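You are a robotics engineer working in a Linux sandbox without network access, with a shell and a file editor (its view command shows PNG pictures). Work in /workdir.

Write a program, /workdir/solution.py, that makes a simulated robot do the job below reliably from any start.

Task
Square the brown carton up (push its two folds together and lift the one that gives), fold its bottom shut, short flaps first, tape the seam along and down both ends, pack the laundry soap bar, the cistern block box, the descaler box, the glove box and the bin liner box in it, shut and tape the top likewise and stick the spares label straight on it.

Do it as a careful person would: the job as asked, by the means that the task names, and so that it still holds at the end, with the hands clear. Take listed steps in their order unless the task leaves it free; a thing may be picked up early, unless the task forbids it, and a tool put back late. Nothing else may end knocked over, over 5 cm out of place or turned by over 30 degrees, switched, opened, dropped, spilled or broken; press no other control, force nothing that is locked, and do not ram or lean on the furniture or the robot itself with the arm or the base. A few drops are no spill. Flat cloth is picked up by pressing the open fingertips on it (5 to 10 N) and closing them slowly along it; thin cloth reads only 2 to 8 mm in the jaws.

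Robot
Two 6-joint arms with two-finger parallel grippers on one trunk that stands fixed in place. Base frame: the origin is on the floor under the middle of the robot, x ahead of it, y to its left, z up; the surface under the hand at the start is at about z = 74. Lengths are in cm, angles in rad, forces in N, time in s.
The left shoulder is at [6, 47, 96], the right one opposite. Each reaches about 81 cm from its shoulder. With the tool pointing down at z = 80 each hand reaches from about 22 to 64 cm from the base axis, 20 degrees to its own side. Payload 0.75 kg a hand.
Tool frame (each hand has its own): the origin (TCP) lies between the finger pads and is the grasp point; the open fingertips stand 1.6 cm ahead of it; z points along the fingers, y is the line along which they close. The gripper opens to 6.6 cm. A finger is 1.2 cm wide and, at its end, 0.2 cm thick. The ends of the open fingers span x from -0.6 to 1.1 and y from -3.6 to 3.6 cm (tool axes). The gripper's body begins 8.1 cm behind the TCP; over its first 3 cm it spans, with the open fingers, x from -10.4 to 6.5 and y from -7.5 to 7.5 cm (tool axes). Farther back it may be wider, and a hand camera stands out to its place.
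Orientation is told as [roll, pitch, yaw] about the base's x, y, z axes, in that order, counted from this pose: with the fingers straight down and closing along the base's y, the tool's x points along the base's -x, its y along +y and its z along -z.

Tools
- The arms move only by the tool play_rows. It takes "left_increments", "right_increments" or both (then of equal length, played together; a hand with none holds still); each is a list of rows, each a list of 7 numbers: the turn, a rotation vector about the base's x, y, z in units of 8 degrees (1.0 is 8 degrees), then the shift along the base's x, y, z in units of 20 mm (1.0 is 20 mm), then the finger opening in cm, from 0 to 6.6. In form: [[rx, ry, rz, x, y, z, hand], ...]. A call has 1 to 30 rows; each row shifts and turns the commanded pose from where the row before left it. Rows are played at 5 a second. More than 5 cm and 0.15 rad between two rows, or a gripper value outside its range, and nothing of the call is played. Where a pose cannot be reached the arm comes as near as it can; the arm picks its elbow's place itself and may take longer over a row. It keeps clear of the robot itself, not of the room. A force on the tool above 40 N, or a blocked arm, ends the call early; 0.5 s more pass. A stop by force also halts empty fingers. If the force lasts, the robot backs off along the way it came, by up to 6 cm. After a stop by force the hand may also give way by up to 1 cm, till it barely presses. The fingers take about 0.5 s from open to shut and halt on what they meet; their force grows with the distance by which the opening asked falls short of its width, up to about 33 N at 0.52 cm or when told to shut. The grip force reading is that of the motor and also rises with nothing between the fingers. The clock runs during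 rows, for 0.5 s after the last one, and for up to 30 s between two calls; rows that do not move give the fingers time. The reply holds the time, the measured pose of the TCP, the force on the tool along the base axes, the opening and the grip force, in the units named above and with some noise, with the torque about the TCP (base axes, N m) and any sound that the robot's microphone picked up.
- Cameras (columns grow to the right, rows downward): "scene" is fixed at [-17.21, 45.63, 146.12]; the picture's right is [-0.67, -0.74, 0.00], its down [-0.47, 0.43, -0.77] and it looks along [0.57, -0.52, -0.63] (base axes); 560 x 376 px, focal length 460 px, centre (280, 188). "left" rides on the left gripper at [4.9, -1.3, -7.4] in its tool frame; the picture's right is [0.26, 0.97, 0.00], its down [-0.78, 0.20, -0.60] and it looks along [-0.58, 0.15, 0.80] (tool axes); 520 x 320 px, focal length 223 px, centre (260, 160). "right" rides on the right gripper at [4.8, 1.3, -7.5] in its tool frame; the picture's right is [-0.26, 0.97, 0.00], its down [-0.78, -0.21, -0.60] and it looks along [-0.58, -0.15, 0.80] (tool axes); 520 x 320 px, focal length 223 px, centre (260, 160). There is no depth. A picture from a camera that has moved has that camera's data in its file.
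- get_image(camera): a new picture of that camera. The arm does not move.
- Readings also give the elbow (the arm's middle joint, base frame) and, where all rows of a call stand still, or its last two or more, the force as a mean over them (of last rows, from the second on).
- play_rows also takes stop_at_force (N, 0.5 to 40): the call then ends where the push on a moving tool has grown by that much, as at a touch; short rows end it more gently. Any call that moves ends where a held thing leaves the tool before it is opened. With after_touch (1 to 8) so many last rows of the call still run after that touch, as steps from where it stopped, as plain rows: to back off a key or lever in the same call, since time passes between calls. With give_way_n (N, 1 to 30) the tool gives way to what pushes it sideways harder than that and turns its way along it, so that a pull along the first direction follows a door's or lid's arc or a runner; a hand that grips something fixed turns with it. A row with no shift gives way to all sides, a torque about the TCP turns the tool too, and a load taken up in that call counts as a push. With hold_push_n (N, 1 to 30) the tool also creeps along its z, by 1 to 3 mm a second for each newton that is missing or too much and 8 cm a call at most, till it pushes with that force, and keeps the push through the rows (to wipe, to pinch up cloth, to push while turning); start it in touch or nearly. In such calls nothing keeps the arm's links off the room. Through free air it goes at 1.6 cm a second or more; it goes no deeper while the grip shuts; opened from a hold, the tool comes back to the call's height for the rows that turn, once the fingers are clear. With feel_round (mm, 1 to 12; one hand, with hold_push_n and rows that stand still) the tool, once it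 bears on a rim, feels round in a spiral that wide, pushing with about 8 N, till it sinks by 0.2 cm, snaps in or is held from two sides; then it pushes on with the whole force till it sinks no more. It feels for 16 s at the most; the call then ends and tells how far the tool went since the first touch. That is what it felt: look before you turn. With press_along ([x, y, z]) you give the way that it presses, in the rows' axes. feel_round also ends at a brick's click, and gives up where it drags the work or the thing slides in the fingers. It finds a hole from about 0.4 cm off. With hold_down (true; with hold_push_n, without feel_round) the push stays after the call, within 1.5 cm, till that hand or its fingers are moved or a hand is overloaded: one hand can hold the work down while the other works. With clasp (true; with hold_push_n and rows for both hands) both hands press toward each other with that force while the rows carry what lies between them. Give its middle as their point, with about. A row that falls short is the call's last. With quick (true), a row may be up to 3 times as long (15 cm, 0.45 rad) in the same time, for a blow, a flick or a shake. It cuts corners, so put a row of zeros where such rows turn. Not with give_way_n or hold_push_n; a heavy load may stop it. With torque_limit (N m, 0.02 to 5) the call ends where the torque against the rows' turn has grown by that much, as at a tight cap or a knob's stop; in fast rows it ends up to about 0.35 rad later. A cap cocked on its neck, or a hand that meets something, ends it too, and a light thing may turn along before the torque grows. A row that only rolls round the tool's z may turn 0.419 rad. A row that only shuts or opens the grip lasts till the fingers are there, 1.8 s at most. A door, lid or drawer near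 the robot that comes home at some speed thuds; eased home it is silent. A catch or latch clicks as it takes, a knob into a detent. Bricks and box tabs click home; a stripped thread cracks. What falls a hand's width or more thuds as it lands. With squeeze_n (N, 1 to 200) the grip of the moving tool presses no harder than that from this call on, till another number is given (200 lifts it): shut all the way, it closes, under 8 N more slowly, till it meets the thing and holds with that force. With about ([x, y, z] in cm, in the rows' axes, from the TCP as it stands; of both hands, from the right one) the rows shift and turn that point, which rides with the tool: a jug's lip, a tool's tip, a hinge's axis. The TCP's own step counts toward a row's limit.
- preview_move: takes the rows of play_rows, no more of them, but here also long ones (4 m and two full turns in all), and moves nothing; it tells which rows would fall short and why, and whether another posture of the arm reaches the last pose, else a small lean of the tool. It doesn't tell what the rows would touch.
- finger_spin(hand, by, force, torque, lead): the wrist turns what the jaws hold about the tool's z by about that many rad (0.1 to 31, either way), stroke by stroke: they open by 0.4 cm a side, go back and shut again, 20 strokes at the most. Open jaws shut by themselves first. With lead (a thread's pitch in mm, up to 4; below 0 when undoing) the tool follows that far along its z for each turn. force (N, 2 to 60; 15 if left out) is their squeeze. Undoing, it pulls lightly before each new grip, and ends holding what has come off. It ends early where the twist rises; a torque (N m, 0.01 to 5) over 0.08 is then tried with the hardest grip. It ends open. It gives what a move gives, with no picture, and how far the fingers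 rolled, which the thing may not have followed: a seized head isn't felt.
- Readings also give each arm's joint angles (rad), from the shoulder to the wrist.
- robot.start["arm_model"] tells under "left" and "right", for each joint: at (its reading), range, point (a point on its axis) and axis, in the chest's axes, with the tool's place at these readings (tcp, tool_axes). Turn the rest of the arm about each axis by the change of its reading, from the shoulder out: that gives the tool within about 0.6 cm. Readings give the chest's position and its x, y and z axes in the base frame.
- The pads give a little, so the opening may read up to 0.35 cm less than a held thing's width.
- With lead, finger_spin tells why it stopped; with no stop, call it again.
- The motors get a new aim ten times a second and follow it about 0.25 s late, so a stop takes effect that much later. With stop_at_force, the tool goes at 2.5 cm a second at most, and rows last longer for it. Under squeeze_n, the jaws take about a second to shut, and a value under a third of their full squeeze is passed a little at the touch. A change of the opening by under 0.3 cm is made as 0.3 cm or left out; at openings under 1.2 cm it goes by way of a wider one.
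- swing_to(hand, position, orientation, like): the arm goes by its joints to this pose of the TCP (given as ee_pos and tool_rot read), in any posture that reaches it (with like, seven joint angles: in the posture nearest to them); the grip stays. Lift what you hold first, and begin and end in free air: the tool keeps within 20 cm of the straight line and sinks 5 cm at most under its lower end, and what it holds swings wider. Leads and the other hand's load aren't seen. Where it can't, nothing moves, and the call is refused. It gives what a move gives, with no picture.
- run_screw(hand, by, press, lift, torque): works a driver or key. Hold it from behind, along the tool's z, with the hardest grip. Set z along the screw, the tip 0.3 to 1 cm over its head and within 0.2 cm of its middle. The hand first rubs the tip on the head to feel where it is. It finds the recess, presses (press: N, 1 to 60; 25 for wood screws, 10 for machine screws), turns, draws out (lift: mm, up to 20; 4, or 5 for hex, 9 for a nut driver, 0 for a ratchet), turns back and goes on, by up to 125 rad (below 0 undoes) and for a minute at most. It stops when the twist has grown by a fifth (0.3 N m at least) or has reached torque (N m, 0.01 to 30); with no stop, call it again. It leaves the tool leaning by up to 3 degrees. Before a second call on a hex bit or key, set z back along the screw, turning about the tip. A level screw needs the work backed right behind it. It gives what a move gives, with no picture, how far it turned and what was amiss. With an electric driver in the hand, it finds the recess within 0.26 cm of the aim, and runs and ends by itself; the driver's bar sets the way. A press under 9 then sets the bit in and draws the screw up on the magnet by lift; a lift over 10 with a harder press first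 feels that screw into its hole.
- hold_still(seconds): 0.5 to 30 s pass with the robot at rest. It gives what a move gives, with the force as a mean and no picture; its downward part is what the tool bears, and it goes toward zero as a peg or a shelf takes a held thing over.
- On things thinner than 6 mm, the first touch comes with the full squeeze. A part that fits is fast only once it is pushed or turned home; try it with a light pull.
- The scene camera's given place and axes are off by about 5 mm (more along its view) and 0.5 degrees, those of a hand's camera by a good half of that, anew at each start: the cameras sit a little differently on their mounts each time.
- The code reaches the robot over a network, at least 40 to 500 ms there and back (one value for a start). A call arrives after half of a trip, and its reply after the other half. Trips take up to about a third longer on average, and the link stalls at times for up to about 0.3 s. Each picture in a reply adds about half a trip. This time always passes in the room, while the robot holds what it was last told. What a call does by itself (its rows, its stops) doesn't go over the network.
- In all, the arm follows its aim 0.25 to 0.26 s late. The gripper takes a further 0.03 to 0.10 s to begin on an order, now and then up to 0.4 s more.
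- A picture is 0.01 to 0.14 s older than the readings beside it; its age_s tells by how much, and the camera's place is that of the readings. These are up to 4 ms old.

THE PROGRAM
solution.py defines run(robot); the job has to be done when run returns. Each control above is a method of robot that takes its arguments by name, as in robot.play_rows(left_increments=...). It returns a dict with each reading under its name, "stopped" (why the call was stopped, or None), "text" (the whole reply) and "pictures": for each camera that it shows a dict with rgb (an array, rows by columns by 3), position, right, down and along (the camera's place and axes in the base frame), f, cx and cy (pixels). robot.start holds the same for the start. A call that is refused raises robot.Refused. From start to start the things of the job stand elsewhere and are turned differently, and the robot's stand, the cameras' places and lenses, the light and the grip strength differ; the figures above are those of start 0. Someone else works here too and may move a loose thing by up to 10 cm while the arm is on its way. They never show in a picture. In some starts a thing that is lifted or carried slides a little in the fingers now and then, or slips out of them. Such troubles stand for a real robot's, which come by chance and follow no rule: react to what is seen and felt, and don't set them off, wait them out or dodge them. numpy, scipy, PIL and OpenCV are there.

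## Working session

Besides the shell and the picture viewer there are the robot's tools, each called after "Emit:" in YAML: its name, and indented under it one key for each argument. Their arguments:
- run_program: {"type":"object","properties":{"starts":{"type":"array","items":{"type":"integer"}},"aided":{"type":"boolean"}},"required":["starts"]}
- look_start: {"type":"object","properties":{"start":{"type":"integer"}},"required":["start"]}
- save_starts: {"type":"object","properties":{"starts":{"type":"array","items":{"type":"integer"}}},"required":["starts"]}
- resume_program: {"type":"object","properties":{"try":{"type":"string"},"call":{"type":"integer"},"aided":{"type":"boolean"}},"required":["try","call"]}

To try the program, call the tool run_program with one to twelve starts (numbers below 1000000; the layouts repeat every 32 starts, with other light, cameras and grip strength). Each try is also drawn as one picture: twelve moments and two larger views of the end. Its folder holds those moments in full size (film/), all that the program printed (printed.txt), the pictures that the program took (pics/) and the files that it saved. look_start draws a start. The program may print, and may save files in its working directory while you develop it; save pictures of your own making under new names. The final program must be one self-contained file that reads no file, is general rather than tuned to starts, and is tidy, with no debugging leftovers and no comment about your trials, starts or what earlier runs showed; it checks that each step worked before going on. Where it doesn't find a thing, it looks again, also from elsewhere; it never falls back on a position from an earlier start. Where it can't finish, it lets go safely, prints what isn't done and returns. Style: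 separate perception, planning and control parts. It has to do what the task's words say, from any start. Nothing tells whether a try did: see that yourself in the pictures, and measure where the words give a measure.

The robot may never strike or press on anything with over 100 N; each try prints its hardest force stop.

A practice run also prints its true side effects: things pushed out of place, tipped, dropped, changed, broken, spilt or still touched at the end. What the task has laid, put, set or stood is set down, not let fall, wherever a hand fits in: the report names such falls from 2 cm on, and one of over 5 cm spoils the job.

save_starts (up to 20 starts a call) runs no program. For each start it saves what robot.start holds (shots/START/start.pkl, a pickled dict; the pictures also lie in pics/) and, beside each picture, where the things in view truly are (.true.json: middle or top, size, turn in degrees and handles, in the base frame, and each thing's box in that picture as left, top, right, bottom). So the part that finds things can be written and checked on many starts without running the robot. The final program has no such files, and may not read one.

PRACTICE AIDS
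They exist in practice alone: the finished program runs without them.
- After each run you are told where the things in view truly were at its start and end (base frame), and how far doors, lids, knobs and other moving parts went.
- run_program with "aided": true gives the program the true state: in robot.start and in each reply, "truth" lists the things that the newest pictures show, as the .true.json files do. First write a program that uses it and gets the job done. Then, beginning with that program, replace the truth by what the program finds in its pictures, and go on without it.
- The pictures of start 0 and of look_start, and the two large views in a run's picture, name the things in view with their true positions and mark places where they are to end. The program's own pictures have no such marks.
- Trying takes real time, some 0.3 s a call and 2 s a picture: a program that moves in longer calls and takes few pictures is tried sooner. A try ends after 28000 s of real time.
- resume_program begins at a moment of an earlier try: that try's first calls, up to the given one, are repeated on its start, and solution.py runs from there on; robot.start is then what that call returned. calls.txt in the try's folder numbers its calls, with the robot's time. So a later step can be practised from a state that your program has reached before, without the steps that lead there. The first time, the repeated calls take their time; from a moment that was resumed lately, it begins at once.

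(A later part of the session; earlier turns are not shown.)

Emit:
run_program:
  starts: [112,113,114,115,116,117,118,119,120,121,122,123]
  aided: true

```text
start 112: the program ran to its end; ended at 271 s after 105 calls; force stops 0; side effects: none; picture: runs/161_start112/film.png
truly, at the start (base frame, cm): brown carton middle [49.5, -14.8, 74.2], turned -99.0 degrees; laundry soap bar middle [40.3, 4.0, 75.7], turned -179.0 degrees; brown carton inside top [44.8, -14.1, 82.8], turned -99.0 degrees; cistern block box middle [58.8, 28.7, 75.5], turned -158.0 degrees; descaler box middle [37.9, 13.5, 75.8], turned 30.0 degrees; glove box middle [42.0, -47.4, 75.9], turned -8.0 degrees; bin liner box middle [60.6, -48.6, 76.0], turned -9.0 degrees; spares label middle [54.4, 9.3, 81.5], turned -83.0 degrees; brown carton back bottom flap middle [37.3, -30.1, 75.2], turned to 0.0 degrees (shut 90.0, open 0.0); brown carton back wall middle [46.8, -31.6, 75.2], turned to 178.0 degrees (shut 90.0, open 0.0); brown carton front bottom flap middle [39.9, -13.3, 74.2], turned to 0.0 degrees (shut 90.0, open 0.0); brown carton left bottom flap middle [40.9, -9.9, 74.9], turned to 0.0 degrees (shut 90.0, open 0.0); brown carton back top flap middle [56.3, -33.1, 75.2], turned to 0.0 degrees (shut 90.0, open 0.0); brown carton left wall middle [50.0, -11.4, 74.9], turned to 2.0 degrees (shut 90.0, open 0.0); label feeder middle [57.0, 9.6, 77.7], turned -83.0 degrees; brown carton front top flap middle [59.0, -16.3, 74.2], turned to 0.0 degrees (shut 90.0, open 0.0)
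truly, at the end (base frame, cm): brown carton middle [49.5, -14.8, 74.2], turned -99.0 degrees; laundry soap bar middle [40.3, 4.0, 75.7], turned -179.0 degrees; brown carton inside top [44.8, -14.1, 82.8], turned -99.0 degrees; cistern block box middle [58.8, 28.7, 75.5], turned -158.0 degrees; descaler box middle [37.9, 13.5, 75.8], turned 30.0 degrees; glove box middle [42.0, -47.4, 75.9], turned -8.0 degrees; bin liner box middle [60.6, -48.6, 76.0], turned -9.0 degrees; spares label middle [54.4, 9.3, 81.5], turned -83.0 degrees; label feeder middle [57.0, 9.6, 77.7], turned -83.0 degrees; brown carton left bottom flap middle [40.9, -9.9, 74.9], turned to 0.0 degrees (shut 90.0, open 0.0); brown carton left wall middle [50.0, -11.4, 74.9], turned to 2.0 degrees (shut 90.0, open 0.0); brown carton front bottom flap middle [39.9, -13.3, 74.2], turned to 0.0 degrees (shut 90.0, open 0.0); brown carton left top flap middle [59.1, -12.8, 74.9], turned to 0.0 degrees (shut 90.0, open 0.0); brown carton right bottom flap middle [37.2, -33.7, 74.5], turned to -0.0 degrees (shut 90.0, open 0.0); brown carton back bottom flap middle [37.3, -30.1, 75.2], turned to 0.0 degrees (shut 90.0, open 0.0); brown carton front top flap middle [59.0, -16.3, 74.2], turned to 0.0 degrees (shut 90.0, open 0.0)
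truly, parts that move: brown carton back bottom flap turns from 90 (shut) to 0 (open) degrees: 0 at the start, 0 to 0 on the way, 0 at the end; brown carton back wall turns from 90 (shut) to 0 (open) degrees: 178 at the start, 178 to 178 on the way, 178 at the end; brown carton front bottom flap turns from 90 (shut) to 0 (open) degrees: 0 at the start, 0 to 0 on the way, 0 at the end; brown carton left bottom flap turns from 90 (shut) to 0 (open) degrees: 0 at the start, 0 to 0 on the way, 0 at the end; brown carton back top flap turns from 90 (shut) to 0 (open) degrees: 0 at the start, 0 to 0 on the way, 0 at the end; brown carton left wall turns from 90 (shut) to 0 (open) degrees: 2 at the start, 2 to 2 on the way, 2 at the end; brown carton front top flap turns from 90 (shut) to 0 (open) degrees: 0 at the start, 0 to 0 on the way, 0 at the end; brown carton left top flap turns from 90 (shut) to 0 (open) degrees: 0 at the start, 0 to 0 on the way, 0 at the end

start 113: the program ran to its end; ended at 2114 s after 763 calls; force stops 0; side effects: none; picture: runs/161_start113/film.png
truly, at the start (base frame, cm): brown carton middle [39.2, -3.4, 74.2], turned -92.0 degrees; laundry soap bar middle [28.7, 15.6, 75.7], turned 16.0 degrees; brown carton inside top [34.5, -3.3, 82.8], turned -92.0 degrees; cistern block box middle [29.6, 24.8, 75.5], turned -6.0 degrees; descaler box middle [28.2, 36.1, 75.8], turned 2.0 degrees; glove box middle [27.2, -36.6, 75.9], turned -17.0 degrees; bin liner box middle [43.1, -38.4, 76.0], turned -26.0 degrees; spares label middle [43.8, 22.4, 81.5], turned -111.0 degrees; brown carton back wall middle [38.7, -20.4, 75.2], turned to 178.0 degrees (shut 90.0, open 0.0); brown carton back bottom flap middle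 [29.1, -20.2, 75.2], turned to 0.0 degrees (shut 90.0, open 0.0); brown carton back top flap middle [48.4, -20.7, 75.2], turned to 0.0 degrees (shut 90.0, open 0.0); brown carton left wall middle [39.3, 0.1, 74.9], turned to 2.0 degrees (shut 90.0, open 0.0); brown carton front bottom flap middle [29.6, -3.2, 74.2], turned to 0.0 degrees (shut 90.0, open 0.0); brown carton front top flap middle [48.9, -3.7, 74.2], turned to 0.0 degrees (shut 90.0, open 0.0); brown carton left bottom flap middle [30.1, 0.3, 74.9], turned to 0.0 degrees (shut 90.0, open 0.0); brown carton left top flap middle [48.6, -0.2, 74.9], turned to 0.0 degrees (shut 90.0, open 0.0)
truly, at the end (base frame, cm): brown carton middle [39.6, 2.0, 79.5], turned -2.0 degrees; spares label middle [40.4, -3.8, 85.0], turned -91.0 degrees; red tape gun middle [43.4, -52.7, 76.9], turned 14.0 degrees; label feeder middle [46.2, 21.5, 77.7], turned -111.0 degrees; brown carton back wall middle [39.5, -15.4, 79.5], turned to 92.3 degrees (shut 90.0, open 0.0); brown carton back top flap middle [39.7, -11.1, 84.8], turned to 90.1 degrees (shut 90.0, open 0.0); brown carton left top flap middle [31.7, -6.2, 84.4], turned to 89.8 degrees (shut 90.0, open 0.0)
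truly, parts that move: brown carton back wall turns from 90 (shut) to 0 (open) degrees: 178 at the start, 45 to 178 on the way, 92.3 at the end; brown carton back bottom flap turns from 90 (shut) to 0 (open) degrees: 0 at the start, -1.9 to 90.3 on the way, 90 at the end; brown carton back top flap turns from 90 (shut) to 0 (open) degrees: 0 at the start, -1.4 to 90.3 on the way, 90.1 at the end; brown carton left wall turns from 90 (shut) to 0 (open) degrees: 2 at the start, 2 to 135 on the way, 87.7 at the end; brown carton front bottom flap turns from 90 (shut) to 0 (open) degrees: 0 at the start, -0.8 to 90.3 on the way, 89.9 at the end; brown carton front top flap turns from 90 (shut) to 0 (open) degrees: 0 at the start, -1.4 to 90 on the way, 89.8 at the end; brown carton left bottom flap turns from 90 (shut) to 0 (open) degrees: 0 at the start, 0 to 136.4 on the way, 89.7 at the end; brown carton left top flap turns from 90 (shut) to 0 (open) degrees: 0 at the start, -0.9 to 128.4 on the way, 89.8 at the end

start 114: the program ran to its end; ended at 1931 s after 728 calls; force stops 0; side effects: none; picture: runs/161_start114/film.png
truly, at the start (base frame, cm): laundry soap bar middle [44.7, 21.2, 75.7], turned -174.0 degrees; brown carton inside top [41.3, 0.5, 82.8], turned -95.0 degrees; cistern block box middle [35.8, 31.3, 75.5], turned 108.0 degrees; descaler box middle [43.3, 43.6, 75.8], turned 97.0 degrees; glove box middle [35.7, -32.5, 75.9], turned -13.0 degrees; bin liner box middle [50.1, -35.0, 76.0], turned -4.0 degrees; spares label middle [58.8, 33.4, 81.5], turned -118.0 degrees; brown carton back bottom flap middle [34.8, -16.0, 75.2], turned to 0.0 degrees (shut 90.0, open 0.0); brown carton left bottom flap middle [37.1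, 4.4, 74.9], turned to 0.0 degrees (shut 90.0, open 0.0); brown carton left wall middle [46.3, 3.5, 74.9], turned to 2.0 degrees (shut 90.0, open 0.0); brown carton front bottom flap middle [36.4, 0.9, 74.2], turned to 0.0 degrees (shut 90.0, open 0.0); brown carton back wall middle [44.4, -16.9, 75.2], turned to 178.0 degrees (shut 90.0, open 0.0); brown carton right wall middle [44.1, -20.4, 74.5], turned to 2.0 degrees (shut 90.0, open 0.0); label feeder middle [61.1, 32.2, 77.7], turned -118.0 degrees; brown carton left top flap middle [55.5, 2.7, 74.9], turned to 0.0 degrees (shut 90.0, open 0.0); brown carton front top flap middle [55.6, -0.8, 74.2], turned to 0.0 degrees (shut 90.0, open 0.0)
truly, at the end (base frame, cm): brown carton middle [40.1, 1.1, 79.5], turned -4.0 degrees; spares label middle [39.3, -4.8, 85.0], turned -92.0 degrees; red tape gun middle [49.5, -49.2, 76.9], turned 18.0 degrees; brown carton back wall middle [39.4, -16.3, 79.5], turned to 91.4 degrees (shut 90.0, open 0.0); brown carton back top flap middle [39.7, -11.9, 84.8], turned to 90.1 degrees (shut 90.0, open 0.0); brown carton left top flap middle [31.9, -7.0, 84.4], turned to 89.8 degrees (shut 90.0, open 0.0); label feeder middle [61.1, 32.2, 77.7], turned -118.0 degrees
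truly, parts that move: brown carton back bottom flap turns from 90 (shut) to 0 (open) degrees: 0 at the start, -1.2 to 90.3 on the way, 90 at the end; brown carton left bottom flap turns from 90 (shut) to 0 (open) degrees: 0 at the start, 0 to 135.5 on the way, 89.7 at the end; brown carton left wall turns from 90 (shut) to 0 (open) degrees: 2 at the start, 2 to 135 on the way, 88.6 at the end; brown carton front bottom flap turns from 90 (shut) to 0 (open) degrees: 0 at the start, -1.4 to 90.3 on the way, 90 at the end; brown carton back wall turns from 90 (shut) to 0 (open) degrees: 178 at the start, 45 to 178 on the way, 91.4 at the end; brown carton right wall turns from 90 (shut) to 0 (open) degrees: 2 at the start, 2 to 135 on the way, 88.6 at the end; brown carton left top flap turns from 90 (shut) to 0 (open) degrees: 0 at the start, -1.1 to 127.4 on the way, 89.8 at the end; brown carton front top flap turns from 90 (shut) to 0 (open) degrees: 0 at the start, -1.5 to 90.3 on the way, 90 at the end

start 115: the program ran to its end; ended at 1115 s after 448 calls; force stops 0; side effects: none; picture: runs/161_start115/film.png
truly, at the start (base frame, cm): brown carton middle [43.5, -12.5, 74.2], turned -90.0 degrees; laundry soap bar middle [35.0, 5.5, 75.7], turned -2.0 degrees; brown carton inside top [38.8, -12.5, 82.8], turned -90.0 degrees; cistern block box middle [35.0, 14.0, 75.5], turned 3.0 degrees; descaler box middle [41.0, 29.2, 75.8], turned 66.0 degrees; glove box middle [35.0, -47.8, 75.9], turned 1.0 degrees; bin liner box middle [50.0, -47.8, 76.0], turned -2.0 degrees; spares label middle [52.0, 13.0, 81.5], turned -90.0 degrees; brown carton back bottom flap middle [33.9, -29.5, 75.2], turned to 0.0 degrees (shut 90.0, open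 0.0); brown carton back wall middle [43.5, -29.5, 75.2], turned to 178.0 degrees (shut 90.0, open 0.0); brown carton front bottom flap middle [33.9, -12.5, 74.2], turned to 0.0 degrees (shut 90.0, open 0.0); brown carton left bottom flap middle [34.3, -9.0, 74.9], turned to 0.0 degrees (shut 90.0, open 0.0); brown carton left wall middle [43.5, -9.0, 74.9], turned to 2.0 degrees (shut 90.0, open 0.0); brown carton back top flap middle [53.1, -29.5, 75.2], turned to 0.0 degrees (shut 90.0, open 0.0); brown carton front top flap middle [53.1, -12.5, 74.2], turned to 0.0 degrees (shut 90.0, open 0.0); brown carton left top flap middle [52.7, -9.0, 74.9], turned to 0.0 degrees (shut 90.0, open 0.0)
truly, at the end (base frame, cm): brown carton middle [33.2, 2.1, 79.5], turned -4.0 degrees; laundry soap bar middle [38.5, -11.8, 76.4], turned -4.0 degrees; cistern block box middle [40.0, 8.0, 75.5], turned 2.0 degrees; descaler box middle [41.0, 29.2, 75.8], turned 66.0 degrees; glove box middle [35.0, -47.8, 75.9], turned 1.0 degrees; bin liner box middle [54.3, -45.8, 76.0], turned 2.0 degrees; spares label middle [52.0, 13.0, 81.5], turned -90.0 degrees; brown carton front top flap middle [33.1, 2.0, 89.1], turned to 1.1 degrees (shut 90.0, open 0.0); brown carton left top flap middle [20.8, -5.8, 88.7], turned to 0.0 degrees (shut 90.0, open 0.0); brown carton right top flap middle [45.1, -7.3, 88.7], turned to 0.0 degrees (shut 90.0, open 0.0); brown carton back top flap middle [32.7, -15.3, 89.1], turned to -0.6 degrees (shut 90.0, open 0.0); brown carton left wall middle [20.8, -5.8, 79.5], turned to 87.8 degrees (shut 90.0, open 0.0); brown carton right wall middle [45.1, -7.3, 79.5], turned to 87.8 degrees (shut 90.0, open 0.0); brown carton left bottom flap middle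 [25.1, -5.9, 74.6], turned to 89.9 degrees (shut 90.0, open 0.0); brown carton right bottom flap middle [40.8, -7.2, 74.6], turned to 89.9 degrees (shut 90.0, open 0.0); brown carton back wall middle [32.7, -15.2, 79.5], turned to 92.2 degrees (shut 90.0, open 0.0)
truly, parts that move: brown carton back bottom flap turns from 90 (shut) to 0 (open) degrees: 0 at the start, -2.3 to 90.3 on the way, 90.1 at the end; brown carton back wall turns from 90 (shut) to 0 (open) degrees: 178 at the start, 45 to 178 on the way, 92.2 at the end; brown carton front bottom flap turns from 90 (shut) to 0 (open) degrees: 0 at the start, 0 to 90.3 on the way, 90.2 at the end; brown carton left bottom flap turns from 90 (shut) to 0 (open) degrees: 0 at the start, 0 to 131.9 on the way, 89.9 at the end; brown carton left wall turns from 90 (shut) to 0 (open) degrees: 2 at the start, 2 to 135 on the way, 87.8 at the end; brown carton back top flap turns from 90 (shut) to 0 (open) degrees: 0 at the start, -1.1 to 2.1 on the way, -0.6 at the end; brown carton front top flap turns from 90 (shut) to 0 (open) degrees: 0 at the start, 0 to 4.1 on the way, 1.1 at the end; brown carton left top flap turns from 90 (shut) to 0 (open) degrees: 0 at the start, 0 to 0 on the way, 0 at the end

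start 116: the program ran to its end; ended at 2036 s after 748 calls; force stops 0; side effects: none; picture: runs/161_start116/film.png
truly, at the start (base frame, cm): brown carton middle [35.0, -0.4, 74.2], turned -101.0 degrees; laundry soap bar middle [31.8, 22.2, 75.7], turned -26.0 degrees; brown carton inside top [30.3, 0.5, 82.8], turned -101.0 degrees; cistern block box middle [27.4, 36.3, 75.5], turned 111.0 degrees; descaler box middle [38.1, 44.2, 75.8], turned -16.0 degrees; glove box middle [33.3, -33.5, 75.9], turned -20.0 degrees; bin liner box middle [61.3, -32.0, 76.0], turned 21.0 degrees; spares label middle [50.6, 23.2, 81.5], turned -58.0 degrees; label feeder middle [52.8, 24.6, 77.7], turned -58.0 degrees; brown carton back bottom flap middle [22.4, -15.3, 75.2], turned to 0.0 degrees (shut 90.0, open 0.0); brown carton left wall middle [35.6, 3.1, 74.9], turned to 2.0 degrees (shut 90.0, open 0.0); brown carton left bottom flap middle [26.5, 4.8, 74.9], turned to 0.0 degrees (shut 90.0, open 0.0); brown carton back wall middle [31.9, -17.1, 75.2], turned to 178.0 degrees (shut 90.0, open 0.0); brown carton front bottom flap middle [25.5, 1.4, 74.2], turned to 0.0 degrees (shut 90.0, open 0.0); brown carton left top flap middle [44.7, 1.4, 74.9], turned to 0.0 degrees (shut 90.0, open 0.0); brown carton back top flap middle [41.3, -18.9, 75.2], turned to 0.0 degrees (shut 90.0, open 0.0)
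truly, at the end (base frame, cm): brown carton middle [39.1, 2.0, 79.5], turned -1.0 degrees; spares label middle [39.7, -3.8, 85.1], turned -90.0 degrees; red tape gun middle [42.8, -49.5, 76.9], turned -8.0 degrees; brown carton back wall middle [39.4, -15.4, 79.5], turned to 92.3 degrees (shut 90.0, open 0.0); brown carton back top flap middle [39.5, -11.0, 84.8], turned to 90.1 degrees (shut 90.0, open 0.0); label feeder middle [52.8, 24.6, 77.7], turned -58.0 degrees; brown carton left top flap middle [31.4, -6.3, 84.4], turned to 89.8 degrees (shut 90.0, open 0.0)
truly, parts that move: brown carton back bottom flap turns from 90 (shut) to 0 (open) degrees: 0 at the start, -1.9 to 90.3 on the way, 90 at the end; brown carton left wall turns from 90 (shut) to 0 (open) degrees: 2 at the start, 2 to 135 on the way, 87.7 at the end; brown carton left bottom flap turns from 90 (shut) to 0 (open) degrees: 0 at the start, 0 to 134.9 on the way, 89.7 at the end; brown carton back wall turns from 90 (shut) to 0 (open) degrees: 178 at the start, 45 to 178 on the way, 92.3 at the end; brown carton front bottom flap turns from 90 (shut) to 0 (open) degrees: 0 at the start, 0 to 90.3 on the way, 89.9 at the end; brown carton left top flap turns from 90 (shut) to 0 (open) degrees: 0 at the start, 0 to 128 on the way, 89.8 at the end; brown carton back top flap turns from 90 (shut) to 0 (open) degrees: 0 at the start, -1.2 to 90.3 on the way, 90.1 at the end; brown carton front top flap turns from 90 (shut) to 0 (open) degrees: 0 at the start, -1.3 to 90.3 on the way, 89.5 at the end

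start 117: the program ran to its end; ended at 2040 s after 795 calls; force stops 0; side effects: none; picture: runs/161_start117/film.png
truly, at the start (base frame, cm): brown carton middle [38.3, -3.8, 74.2], turned -97.0 degrees; laundry soap bar middle [29.2, 15.7, 75.7], turned 0.0 degrees; brown carton inside top [33.6, -3.2, 82.8], turned -97.0 degrees; cistern block box middle [29.4, 25.2, 75.5], turned 17.0 degrees; descaler box middle [33.5, 36.7, 75.8], turned 158.0 degrees; glove box middle [28.0, -35.6, 75.9], turned -5.0 degrees; bin liner box middle [52.7, -36.5, 76.0], turned 11.0 degrees; spares label middle [54.8, 21.3, 81.5], turned -78.0 degrees; brown carton left bottom flap middle [29.5, 0.8, 74.9], turned to 0.0 degrees (shut 90.0, open 0.0); brown carton left wall middle [38.7, -0.3, 74.9], turned to 2.0 degrees (shut 90.0, open 0.0); brown carton front bottom flap middle [28.7, -2.6, 74.2], turned to 0.0 degrees (shut 90.0, open 0.0); brown carton left top flap middle [47.9, -1.4, 74.9], turned to 0.0 degrees (shut 90.0, open 0.0); brown carton back bottom flap middle [26.7, -19.5, 75.2], turned to 0.0 degrees (shut 90.0, open 0.0); brown carton back wall middle [36.2, -20.7, 75.2], turned to 178.0 degrees (shut 90.0, open 0.0); brown carton front top flap middle [47.8, -5.0, 74.2], turned to 0.0 degrees (shut 90.0, open 0.0); label feeder middle [57.4, 21.8, 77.7], turned -78.0 degrees
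truly, at the end (base frame, cm): brown carton middle [39.4, 2.4, 79.5], turned -2.0 degrees; spares label middle [40.0, -3.2, 85.0], turned -92.0 degrees; red tape gun middle [42.6, -54.8, 76.9], turned 9.0 degrees; brown carton back wall middle [39.3, -14.9, 79.5], turned to 92.3 degrees (shut 90.0, open 0.0); brown carton back top flap middle [39.5, -10.6, 84.8], turned to 90.1 degrees (shut 90.0, open 0.0); brown carton left top flap middle [31.5, -5.8, 84.4], turned to 90.0 degrees (shut 90.0, open 0.0)
truly, parts that move: brown carton left bottom flap turns from 90 (shut) to 0 (open) degrees: 0 at the start, 0 to 135.4 on the way, 89.7 at the end; brown carton left wall turns from 90 (shut) to 0 (open) degrees: 2 at the start, 2 to 135 on the way, 87.7 at the end; brown carton front bottom flap turns from 90 (shut) to 0 (open) degrees: 0 at the start, -0.9 to 90.3 on the way, 89.9 at the end; brown carton left top flap turns from 90 (shut) to 0 (open) degrees: 0 at the start, 0 to 128.4 on the way, 90 at the end; brown carton back bottom flap turns from 90 (shut) to 0 (open) degrees: 0 at the start, -0.7 to 90.3 on the way, 90 at the end; brown carton back wall turns from 90 (shut) to 0 (open) degrees: 178 at the start, 45 to 178 on the way, 92.3 at the end; brown carton front top flap turns from 90 (shut) to 0 (open) degrees: 0 at the start, -1.4 to 90.3 on the way, 90.2 at the end; brown carton back top flap turns from 90 (shut) to 0 (open) degrees: 0 at the start, -1.6 to 90.3 on the way, 90.1 at the end

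start 118: the program ran to its end; ended at 2205 s after 727 calls; force stops 0; side effects: none; picture: runs/161_start118/film.png
truly, at the start (base frame, cm): brown carton middle [36.0, 5.8, 74.2], turned -95.0 degrees; laundry soap bar middle [36.7, 24.9, 75.7], turned 166.0 degrees; brown carton inside top [31.3, 6.2, 82.8], turned -95.0 degrees; cistern block box middle [30.4, 36.4, 75.5], turned 0.0 degrees; descaler box middle [41.6, 55.0, 75.8], turned -65.0 degrees; glove box middle [31.6, -27.1, 75.9], turned 14.0 degrees; bin liner box middle [55.4, -26.6, 76.0], turned 18.0 degrees; spares label middle [49.2, 29.9, 81.5], turned -68.0 degrees; brown carton back bottom flap middle [25.0, -10.3, 75.2], turned to 0.0 degrees (shut 90.0, open 0.0); brown carton front bottom flap middle [26.4, 6.6, 74.2], turned to 0.0 degrees (shut 90.0, open 0.0); brown carton back wall middle [34.6, -11.1, 75.2], turned to 178.0 degrees (shut 90.0, open 0.0); brown carton left bottom flap middle [27.1, 10.1, 74.9], turned to 0.0 degrees (shut 90.0, open 0.0); brown carton left wall middle [36.3, 9.3, 74.9], turned to 2.0 degrees (shut 90.0, open 0.0); brown carton back top flap middle [44.2, -11.9, 75.2], turned to 0.0 degrees (shut 90.0, open 0.0); brown carton front top flap middle [45.6, 5.0, 74.2], turned to 0.0 degrees (shut 90.0, open 0.0); brown carton left top flap middle [45.5, 8.5, 74.9], turned to 0.0 degrees (shut 90.0, open 0.0)
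truly, at the end (base frame, cm): brown carton middle [39.9, 2.4, 79.5], turned -4.0 degrees; spares label middle [40.6, -3.7, 85.0], turned -91.0 degrees; red tape gun middle [40.5, -42.2, 76.9], turned -5.0 degrees; label feeder middle [51.7, 30.9, 77.7], turned -68.0 degrees; brown carton back wall middle [39.4, -14.9, 79.5], turned to 92.2 degrees (shut 90.0, open 0.0); brown carton back top flap middle [39.7, -10.6, 84.8], turned to 90.1 degrees (shut 90.0, open 0.0); brown carton left top flap middle [31.8, -5.6, 84.4], turned to 89.9 degrees (shut 90.0, open 0.0)
truly, parts that move: brown carton back bottom flap turns from 90 (shut) to 0 (open) degrees: 0 at the start, -1.8 to 90.3 on the way, 90 at the end; brown carton front bottom flap turns from 90 (shut) to 0 (open) degrees: 0 at the start, 0 to 90.3 on the way, 90 at the end; brown carton back wall turns from 90 (shut) to 0 (open) degrees: 178 at the start, 45 to 178 on the way, 92.2 at the end; brown carton left bottom flap turns from 90 (shut) to 0 (open) degrees: 0 at the start, 0 to 134.3 on the way, 89.7 at the end; brown carton left wall turns from 90 (shut) to 0 (open) degrees: 2 at the start, 2 to 135 on the way, 87.8 at the end; brown carton back top flap turns from 90 (shut) to 0 (open) degrees: 0 at the start, -1.9 to 90.3 on the way, 90.1 at the end; brown carton front top flap turns from 90 (shut) to 0 (open) degrees: 0 at the start, -1.4 to 90.3 on the way, 90.2 at the end; brown carton left top flap turns from 90 (shut) to 0 (open) degrees: 0 at the start, -1.2 to 127.7 on the way, 89.9 at the end

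start 119: the program ran to its end; ended at 1844 s after 732 calls; force stops 0; side effects: none; picture: runs/161_start119/film.png
truly, at the start (base frame, cm): laundry soap bar middle [31.2, 9.9, 75.7], turned -20.0 degrees; brown carton inside top [37.1, -7.8, 82.8], turned -101.0 degrees; cistern block box middle [38.3, 37.2, 75.5], turned 0.0 degrees; descaler box middle [36.1, 21.7, 75.8], turned -80.0 degrees; glove box middle [32.1, -45.2, 75.9], turned 4.0 degrees; bin liner box middle [48.5, -43.8, 76.0], turned 5.0 degrees; spares label middle [48.9, 15.2, 81.5], turned -87.0 degrees; label feeder middle [51.5, 15.4, 77.7], turned -87.0 degrees; brown carton left bottom flap middle [33.3, -3.5, 74.9], turned to 0.0 degrees (shut 90.0, open 0.0); brown carton left wall middle [42.4, -5.2, 74.9], turned to 2.0 degrees (shut 90.0, open 0.0); brown carton back wall middle [38.5, -25.3, 75.2], turned to 178.0 degrees (shut 90.0, open 0.0); brown carton back bottom flap middle [29.1, -23.5, 75.2], turned to 0.0 degrees (shut 90.0, open 0.0); brown carton front bottom flap middle [32.2, -6.8, 74.2], turned to 0.0 degrees (shut 90.0, open 0.0); brown carton right bottom flap middle [28.8, -27.1, 74.5], turned to -0.0 degrees (shut 90.0, open 0.0); brown carton right wall middle [37.9, -28.8, 74.5], turned to 2.0 degrees (shut 90.0, open 0.0); brown carton back top flap middle [48.0, -27.1, 75.2], turned to 0.0 degrees (shut 90.0, open 0.0)
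truly, at the end (base frame, cm): brown carton middle [40.9, 2.0, 79.5], turned -3.0 degrees; spares label middle [41.0, -3.3, 85.0], turned -91.0 degrees; red tape gun middle [51.9, -58.4, 76.9], turned 4.0 degrees; brown carton back wall middle [40.6, -15.4, 79.5], turned to 92.3 degrees (shut 90.0, open 0.0); brown carton back top flap middle [40.8, -11.0, 84.8], turned to 90.1 degrees (shut 90.0, open 0.0)
truly, parts that move: brown carton left bottom flap turns from 90 (shut) to 0 (open) degrees: 0 at the start, 0 to 134.8 on the way, 89.8 at the end; brown carton left wall turns from 90 (shut) to 0 (open) degrees: 2 at the start, 2 to 135 on the way, 87.7 at the end; brown carton back wall turns from 90 (shut) to 0 (open) degrees: 178 at the start, 45 to 178 on the way, 92.3 at the end; brown carton back bottom flap turns from 90 (shut) to 0 (open) degrees: 0 at the start, -2.9 to 90.3 on the way, 90.1 at the end; brown carton front bottom flap turns from 90 (shut) to 0 (open) degrees: 0 at the start, 0 to 90.3 on the way, 90.1 at the end; brown carton right bottom flap turns from 90 (shut) to 0 (open) degrees: -0 at the start, -0.3 to 135.7 on the way, 89.8 at the end; brown carton right wall turns from 90 (shut) to 0 (open) degrees: 2 at the start, 2 to 135 on the way, 87.7 at the end; brown carton back top flap turns from 90 (shut) to 0 (open) degrees: 0 at the start, -1.1 to 90.3 on the way, 90.1 at the end

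start 120: the program ran to its end; ended at 714 s after 321 calls; force stops 2, the hardest at 42 N; side effects: none; picture: runs/161_start120/film.png
truly, at the start (base frame, cm): brown carton middle [38.5, -2.5, 74.2], turned -90.0 degrees; laundry soap bar middle [26.6, 13.0, 75.7], turned -8.0 degrees; brown carton inside top [33.8, -2.5, 82.8], turned -90.0 degrees; cistern block box middle [41.4, 36.3, 75.5], turned 147.0 degrees; descaler box middle [24.2, 32.4, 75.8], turned -104.0 degrees; glove box middle [29.8, -36.8, 75.9], turned -173.0 degrees; bin liner box middle [45.0, -37.8, 76.0], turned -2.0 degrees; spares label middle [47.0, 23.0, 81.5], turned -90.0 degrees; label feeder middle [49.6, 23.0, 77.7], turned -90.0 degrees; brown carton left wall middle [38.5, 1.0, 74.9], turned to 2.0 degrees (shut 90.0, open 0.0); brown carton left bottom flap middle [29.3, 1.0, 74.9], turned to 0.0 degrees (shut 90.0, open 0.0); brown carton left top flap middle [47.7, 1.0, 74.9], turned to 0.0 degrees (shut 90.0, open 0.0); brown carton back bottom flap middle [28.9, -19.5, 75.2], turned to 0.0 degrees (shut 90.0, open 0.0); brown carton front bottom flap middle [28.9, -2.5, 74.2], turned to 0.0 degrees (shut 90.0, open 0.0); brown carton front top flap middle [48.1, -2.5, 74.2], turned to 0.0 degrees (shut 90.0, open 0.0); brown carton right bottom flap middle [29.3, -23.0, 74.5], turned to -0.0 degrees (shut 90.0, open 0.0)
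truly, at the end (base frame, cm): brown carton middle [31.5, -29.4, 74.2], turned -86.0 degrees; laundry soap bar middle [28.4, 20.0, 75.7], turned 9.0 degrees; brown carton inside top [26.8, -29.7, 82.8], turned -86.0 degrees; cistern block box middle [41.4, 36.3, 75.5], turned 147.0 degrees; descaler box middle [24.2, 32.4, 75.8], turned -104.0 degrees; bin liner box middle [58.0, -40.2, 76.0], turned -22.0 degrees; spares label middle [47.0, 23.0, 81.5], turned -90.0 degrees; brown carton back top flap middle [41.8, -40.6, 86.3], turned to 6.1 degrees (shut 90.0, open 0.0); brown carton back wall middle [32.2, -41.2, 86.8], turned to 134.1 degrees (shut 90.0, open 0.0); brown carton left top flap middle [40.3, -22.6, 80.6], turned to -0.6 degrees (shut 90.0, open 0.0); brown carton left wall middle [31.1, -23.2, 80.6], turned to 45.9 degrees (shut 90.0, open 0.0); brown carton back bottom flap middle [22.6, -41.8, 86.8], turned to -1.0 degrees (shut 90.0, open 0.0); brown carton front top flap middle [41.1, -28.8, 74.2], turned to 1.0 degrees (shut 90.0, open 0.0); brown carton left bottom flap middle [21.9, -23.8, 80.6], turned to 0.9 degrees (shut 90.0, open 0.0); brown carton right wall middle [32.6, -47.4, 80.3], turned to 45.9 degrees (shut 90.0, open 0.0); brown carton right bottom flap middle [23.4, -48.0, 80.3], turned to 0.1 degrees (shut 90.0, open 0.0)
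truly, parts that move: brown carton left wall turns from 90 (shut) to 0 (open) degrees: 2 at the start, 2 to 135 on the way, 45.9 at the end; brown carton left bottom flap turns from 90 (shut) to 0 (open) degrees: 0 at the start, -0.1 to 3.1 on the way, 0.9 at the end; brown carton left top flap turns from 90 (shut) to 0 (open) degrees: 0 at the start, -11.6 to 0.7 on the way, -0.6 at the end; brown carton back bottom flap turns from 90 (shut) to 0 (open) degrees: 0 at the start, -1.2 to 0.1 on the way, -1 at the end; brown carton front bottom flap turns from 90 (shut) to 0 (open) degrees: 0 at the start, 0 to 1.8 on the way, 0.7 at the end; brown carton front top flap turns from 90 (shut) to 0 (open) degrees: 0 at the start, 0 to 2.8 on the way, 1 at the end; brown carton right bottom flap turns from 90 (shut) to 0 (open) degrees: -0 at the start, -1.2 to 1.6 on the way, 0.1 at the end; brown carton back wall turns from 90 (shut) to 0 (open) degrees: 178 at the start, 45 to 178 on the way, 134.1 at the end

start 121: the program ran to its end; ended at 1996 s after 799 calls; force stops 0; side effects: none; picture: runs/161_start121/film.png
truly, at the start (base frame, cm): laundry soap bar middle [30.0, 10.5, 75.7], turned -2.0 degrees; brown carton inside top [48.8, -3.2, 82.8], turned -177.0 degrees; cistern block box middle [27.9, 18.9, 75.5], turned 166.0 degrees; descaler box middle [32.2, 35.5, 75.8], turned -151.0 degrees; glove box middle [30.0, -42.8, 75.9], turned 1.0 degrees; bin liner box middle [42.8, -37.8, 76.0], turned 51.0 degrees; spares label middle [47.0, 18.0, 81.5], turned -90.0 degrees; brown carton back wall middle [32.1, -8.7, 75.2], turned to 178.0 degrees (shut 90.0, open 0.0); brown carton back top flap middle [32.5, -18.3, 75.2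], turned to 0.0 degrees (shut 90.0, open 0.0); brown carton right top flap middle [29.0, -18.1, 74.5], turned to -0.0 degrees (shut 90.0, open 0.0); brown carton back bottom flap middle [31.6, 1.0, 75.2], turned to 0.0 degrees (shut 90.0, open 0.0); label feeder middle [49.6, 18.0, 77.7], turned -90.0 degrees; brown carton front top flap middle [49.5, -17.5, 74.2], turned to 0.0 degrees (shut 90.0, open 0.0); brown carton left wall middle [52.5, -7.7, 74.9], turned to 2.0 degrees (shut 90.0, open 0.0); brown carton left top flap middle [53.0, -17.0, 74.9], turned to 0.0 degrees (shut 90.0, open 0.0); brown carton front bottom flap middle [48.6, 1.7, 74.2], turned to 0.0 degrees (shut 90.0, open 0.0)
truly, at the end (base frame, cm): brown carton middle [39.6, 2.4, 79.5], turned -4.0 degrees; spares label middle [39.8, -3.1, 85.0], turned -93.0 degrees; red tape gun middle [41.9, -55.1, 76.9], turned 11.0 degrees; brown carton back wall middle [38.9, -14.9, 79.5], turned to 92.2 degrees (shut 90.0, open 0.0); brown carton back top flap middle [39.2, -10.6, 84.8], turned to 90.1 degrees (shut 90.0, open 0.0); label feeder middle [49.6, 18.0, 77.7], turned -90.0 degrees
truly, parts that move: brown carton back wall turns from 90 (shut) to 0 (open) degrees: 178 at the start, 45 to 178 on the way, 92.2 at the end; brown carton back top flap turns from 90 (shut) to 0 (open) degrees: 0 at the start, -1.2 to 90.3 on the way, 90.1 at the end; brown carton right top flap turns from 90 (shut) to 0 (open) degrees: -0 at the start, -0.1 to 127 on the way, 89.8 at the end; brown carton back bottom flap turns from 90 (shut) to 0 (open) degrees: 0 at the start, -2.3 to 90.3 on the way, 90 at the end; brown carton front top flap turns from 90 (shut) to 0 (open) degrees: 0 at the start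, -1.4 to 90.3 on the way, 89.9 at the end; brown carton left wall turns from 90 (shut) to 0 (open) degrees: 2 at the start, 2 to 135 on the way, 87.8 at the end; brown carton left top flap turns from 90 (shut) to 0 (open) degrees: 0 at the start, -0.2 to 127.6 on the way, 89.8 at the end; brown carton front bottom flap turns from 90 (shut) to 0 (open) degrees: 0 at the start, -1.5 to 90.3 on the way, 89.9 at the end

start 122: the program ran to its end; ended at 1916 s after 777 calls; force stops 0; side effects: none; picture: runs/161_start122/film.png
truly, at the start (base frame, cm): laundry soap bar middle [30.0, 5.5, 75.7], turned -2.0 degrees; brown carton inside top [30.9, -11.8, 82.8], turned -91.0 degrees; cistern block box middle [23.4, 18.7, 75.5], turned -101.0 degrees; descaler box middle [37.8, 25.5, 75.8], turned 131.0 degrees; glove box middle [28.2, -46.1, 75.9], turned 17.0 degrees; bin liner box middle [50.9, -45.4, 76.0], turned -173.0 degrees; spares label middle [47.0, 13.0, 81.5], turned -90.0 degrees; brown carton back top flap middle [44.8, -29.2, 75.2], turned to 0.0 degrees (shut 90.0, open 0.0); label feeder middle [49.6, 13.0, 77.7], turned -90.0 degrees; brown carton back wall middle [35.2, -28.9, 75.2], turned to 178.0 degrees (shut 90.0, open 0.0); brown carton left wall middle [35.7, -8.4, 74.9], turned to 2.0 degrees (shut 90.0, open 0.0); brown carton left bottom flap middle [26.5, -8.2, 74.9], turned to 0.0 degrees (shut 90.0, open 0.0); brown carton left top flap middle [45.0, -8.7, 74.9], turned to 0.0 degrees (shut 90.0, open 0.0); brown carton back bottom flap middle [25.6, -28.7, 75.2], turned to 0.0 degrees (shut 90.0, open 0.0); brown carton front bottom flap middle [26.0, -11.7, 74.2], turned to 0.0 degrees (shut 90.0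, open 0.0); brown carton front top flap middle [45.3, -12.2, 74.2], turned to 0.0 degrees (shut 90.0, open 0.0)
truly, at the end (base frame, cm): brown carton middle [39.1, 2.2, 79.5], turned -3.0 degrees; spares label middle [39.7, -3.6, 85.0], turned -92.0 degrees; red tape gun middle [41.1, -59.9, 76.9], turned 2.0 degrees; brown carton back wall middle [38.9, -15.2, 79.5], turned to 92.3 degrees (shut 90.0, open 0.0); brown carton back top flap middle [39.1, -10.9, 84.8], turned to 90.1 degrees (shut 90.0, open 0.0)
truly, parts that move: brown carton back top flap turns from 90 (shut) to 0 (open) degrees: 0 at the start, -1.7 to 90.3 on the way, 90.1 at the end; brown carton back wall turns from 90 (shut) to 0 (open) degrees: 178 at the start, 45 to 178 on the way, 92.3 at the end; brown carton left wall turns from 90 (shut) to 0 (open) degrees: 2 at the start, 2 to 135 on the way, 87.7 at the end; brown carton left bottom flap turns from 90 (shut) to 0 (open) degrees: 0 at the start, 0 to 137.8 on the way, 89.7 at the end; brown carton left top flap turns from 90 (shut) to 0 (open) degrees: 0 at the start, -0.4 to 125.5 on the way, 89.8 at the end; brown carton back bottom flap turns from 90 (shut) to 0 (open) degrees: 0 at the start, -2.5 to 90.3 on the way, 90 at the end; brown carton front bottom flap turns from 90 (shut) to 0 (open) degrees: 0 at the start, 0 to 90.3 on the way, 89.6 at the end; brown carton front top flap turns from 90 (shut) to 0 (open) degrees: 0 at the start, -1.2 to 90.3 on the way, 89.8 at the end

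start 123: the program ran to its end; ended at 1908 s after 737 calls; force stops 0; side effects: none; picture: runs/161_start123/film.png
truly, at the start (base frame, cm): brown carton middle [40.8, 0.1, 74.2], turned -86.0 degrees; laundry soap bar middle [27.1, 15.0, 75.7], turned 1.0 degrees; brown carton inside top [36.1, -0.2, 82.8], turned -86.0 degrees; cistern block box middle [32.1, 24.6, 75.5], turned -15.0 degrees; descaler box middle [26.8, 36.7, 75.8], turned -66.0 degrees; glove box middle [42.5, -35.2, 75.9], turned -6.0 degrees; bin liner box middle [57.1, -34.7, 76.0], turned 1.0 degrees; spares label middle [44.9, 27.8, 81.5], turned -73.0 degrees; label feeder middle [47.4, 28.5, 77.7], turned -73.0 degrees; brown carton left wall middle [40.6, 3.6, 74.9], turned to 2.0 degrees (shut 90.0, open 0.0); brown carton left bottom flap middle [31.3, 3.0, 74.9], turned to 0.0 degrees (shut 90.0, open 0.0); brown carton back bottom flap middle [32.3, -17.5, 75.2], turned to 0.0 degrees (shut 90.0, open 0.0); brown carton front bottom flap middle [31.2, -0.5, 74.2], turned to 0.0 degrees (shut 90.0, open 0.0); brown carton left top flap middle [49.8, 4.2, 74.9], turned to 0.0 degrees (shut 90.0, open 0.0); brown carton back wall middle [41.9, -16.9, 75.2], turned to 178.0 degrees (shut 90.0, open 0.0); brown carton front top flap middle [50.4, 0.7, 74.2], turned to 0.0 degrees (shut 90.0, open 0.0)
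truly, at the end (base frame, cm): brown carton middle [40.1, 1.5, 79.5], turned -4.0 degrees; spares label middle [40.8, -4.4, 85.0], turned -95.0 degrees; red tape gun middle [39.1, -52.4, 76.9], turned 17.0 degrees; label feeder middle [47.4, 28.5, 77.7], turned -73.0 degrees; brown carton back wall middle [39.4, -15.9, 79.5], turned to 92.1 degrees (shut 90.0, open 0.0); brown carton back top flap middle [39.7, -11.5, 84.8], turned to 90.1 degrees (shut 90.0, open 0.0); brown carton left top flap middle [31.9, -6.5, 84.4], turned to 89.9 degrees (shut 90.0, open 0.0)
truly, parts that move: brown carton left wall turns from 90 (shut) to 0 (open) degrees: 2 at the start, 2 to 135 on the way, 87.9 at the end; brown carton left bottom flap turns from 90 (shut) to 0 (open) degrees: 0 at the start, 0 to 138.5 on the way, 89.7 at the end; brown carton back bottom flap turns from 90 (shut) to 0 (open) degrees: 0 at the start, -1.4 to 90.3 on the way, 90 at the end; brown carton front bottom flap turns from 90 (shut) to 0 (open) degrees: 0 at the start, -0.1 to 90.3 on the way, 89.6 at the end; brown carton left top flap turns from 90 (shut) to 0 (open) degrees: 0 at the start, -0.8 to 127.9 on the way, 89.9 at the end; brown carton back wall turns from 90 (shut) to 0 (open) degrees: 178 at the start, 45 to 178 on the way, 92.1 at the end; brown carton front top flap turns from 90 (shut) to 0 (open) degrees: 0 at the start, -1.5 to 90.3 on the way, 90.1 at the end; brown carton back top flap turns from 90 (shut) to 0 (open) degrees: 0 at the start, -1.6 to 90.3 on the way, 90.1 at the end
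```

```bash
cd /workdir && dev/s 161 | cut -c1-330
```

```text
== 161_start112 105 270.6
53/S1 g 63 laundry e(-0.0 0.0 -0) -> None
 g 72 laundry e(-0.0 -0.0 -0) -> None
 g 81 laundry e(0.0 -0.0 -0) -> None
 g 90 laundry e(-0.0 -0.0 -0) -> None
 g 99 laundry e(-0.0 -0.1 -0) -> None
 EXC Failure('the fingers do not get round the laundry soap bar') [('square_up', 2121), ('place_flat', 2113), ('make_room', 2067), ('park', 2058), ('pick', 2035), ('approach', 2016)]
== 161_start113 759 2113.7
473/S12 none? area 505 14.5
753/S20 DONE
== 161_start114 728 1931.2
186/S5 h 268 (([1. , 0. , 0.7]), -1)
276/S6 h 284 (([1. , 0. , 0.4]), -7)
641/S17 h 649 (([1. , 0. , 0.5]), -7)
722/S20 DONE
== 161_start115 448 1115.3
386/S10 ! 408 ["stopped in row 5 (left hand): changed by as much as was asked"]
 Trying again: the cistern block box is hemmed in.
 c 441 5 (32.6 -6.2 -5) sh3 [ 0  0 -1 -2] e[-0.4  0.4 -0. ] y-4.0 B lw88
 447 park cistern
 EXC Failure('the left arm finds no way to where it has to go') [('pack', 2088), ('put_in', 2077), ('park', 2058), ('pick', 2035), ('approach', 2009), ('travel', 1850)]
== 161_start116 748 2035.7
261/S6 h 269 (([0.7, 0. , 0.7]), -14)
464/S13 g 488 bin lin e(5.6 1.1 0) -> None
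651/S17 h 659 (([1.4, 0. , 0. ]), -2)
733/S20 DONE
== 161_start117 791 2039.7
387/S11 ! 425 ['stopped in row 5 (left hand): the held thing left the tool']
 Trying again: a move ended early (stopped in row 5 (left hand): the held thing left the tool).
 g 466 descale e(-6.2 4.2 -0) -> None
504/S12 none? area 536 14.25
785/S20 DONE
== 161_start118 723 2205.0
708/S20 DONE
== 161_start119 728 1844.1
555/S16 h 628 (([0.9, 0. , 1. ]), 0)
636/S17 h 644 (([0.8, 0. , 0.7]), 0)
666/S18 h 692 (([-1.4,  0. ,  0.3]), 0)
722/S20 DONE
== 161_start120 321 714.3
52/S1 ! 95 ['stopped in row 19 (left hand): passed its limit at 40 N']
 Trying again: a move ended early (stopped in row 19 (left hand): passed its limit at 40 N).
 f 107 flat ca (43.3 -7.4 130) e(12.2 15.0 -136)
 ! 124 ['stopped in row 8 (right hand): the arm was blocked (hand on something outside)']
 Trying again: the right arm is held up on its way.
 f 136 flat ca (37.0 -9.0 84) e(6.0 21.8 174)
 ! 138 ['stopped in row 17 (right hand): passed its limit at 42 N']
 Trying again: the right arm is held up on its way.
 none 150 flat carton 3
 f 179 flat ca (46.2 -43.1 84) e(11.9 -3.1 179)
 g 182 glove b e(0.3 15.9 22) -> None
 none 187 glove box 3
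 none 210 glove box 11
 none 216 glove box 3
 none 238 glove box 10
 none 243 glove box 3
 none 265 glove box 11
 none 270 glove box 3
 none 293 glove box 11
 none 299 glove box 3
 none 321 glove box 10
 EXC Failure('the glove box is not to be seen') [('square_up', 2121), ('place_flat', 2113), ('make_room', 2067), ('park', 2058), ('pick', 2035), ('approach', 2015), ('find', 1935)]
== 161_start121 795 1996.3
530/S13 ! 552 ["stopped in row 5 (right hand): changed by as much as was asked"]
789/S20 DONE
== 161_start122 769 1916.0
394/S10 g 415 cistern e(-2.9 -3.8 1) -> None
763/S20 DONE
== 161_start123 733 1907.6
433/S12 none? area 465 11.5
727/S20 DONE
```

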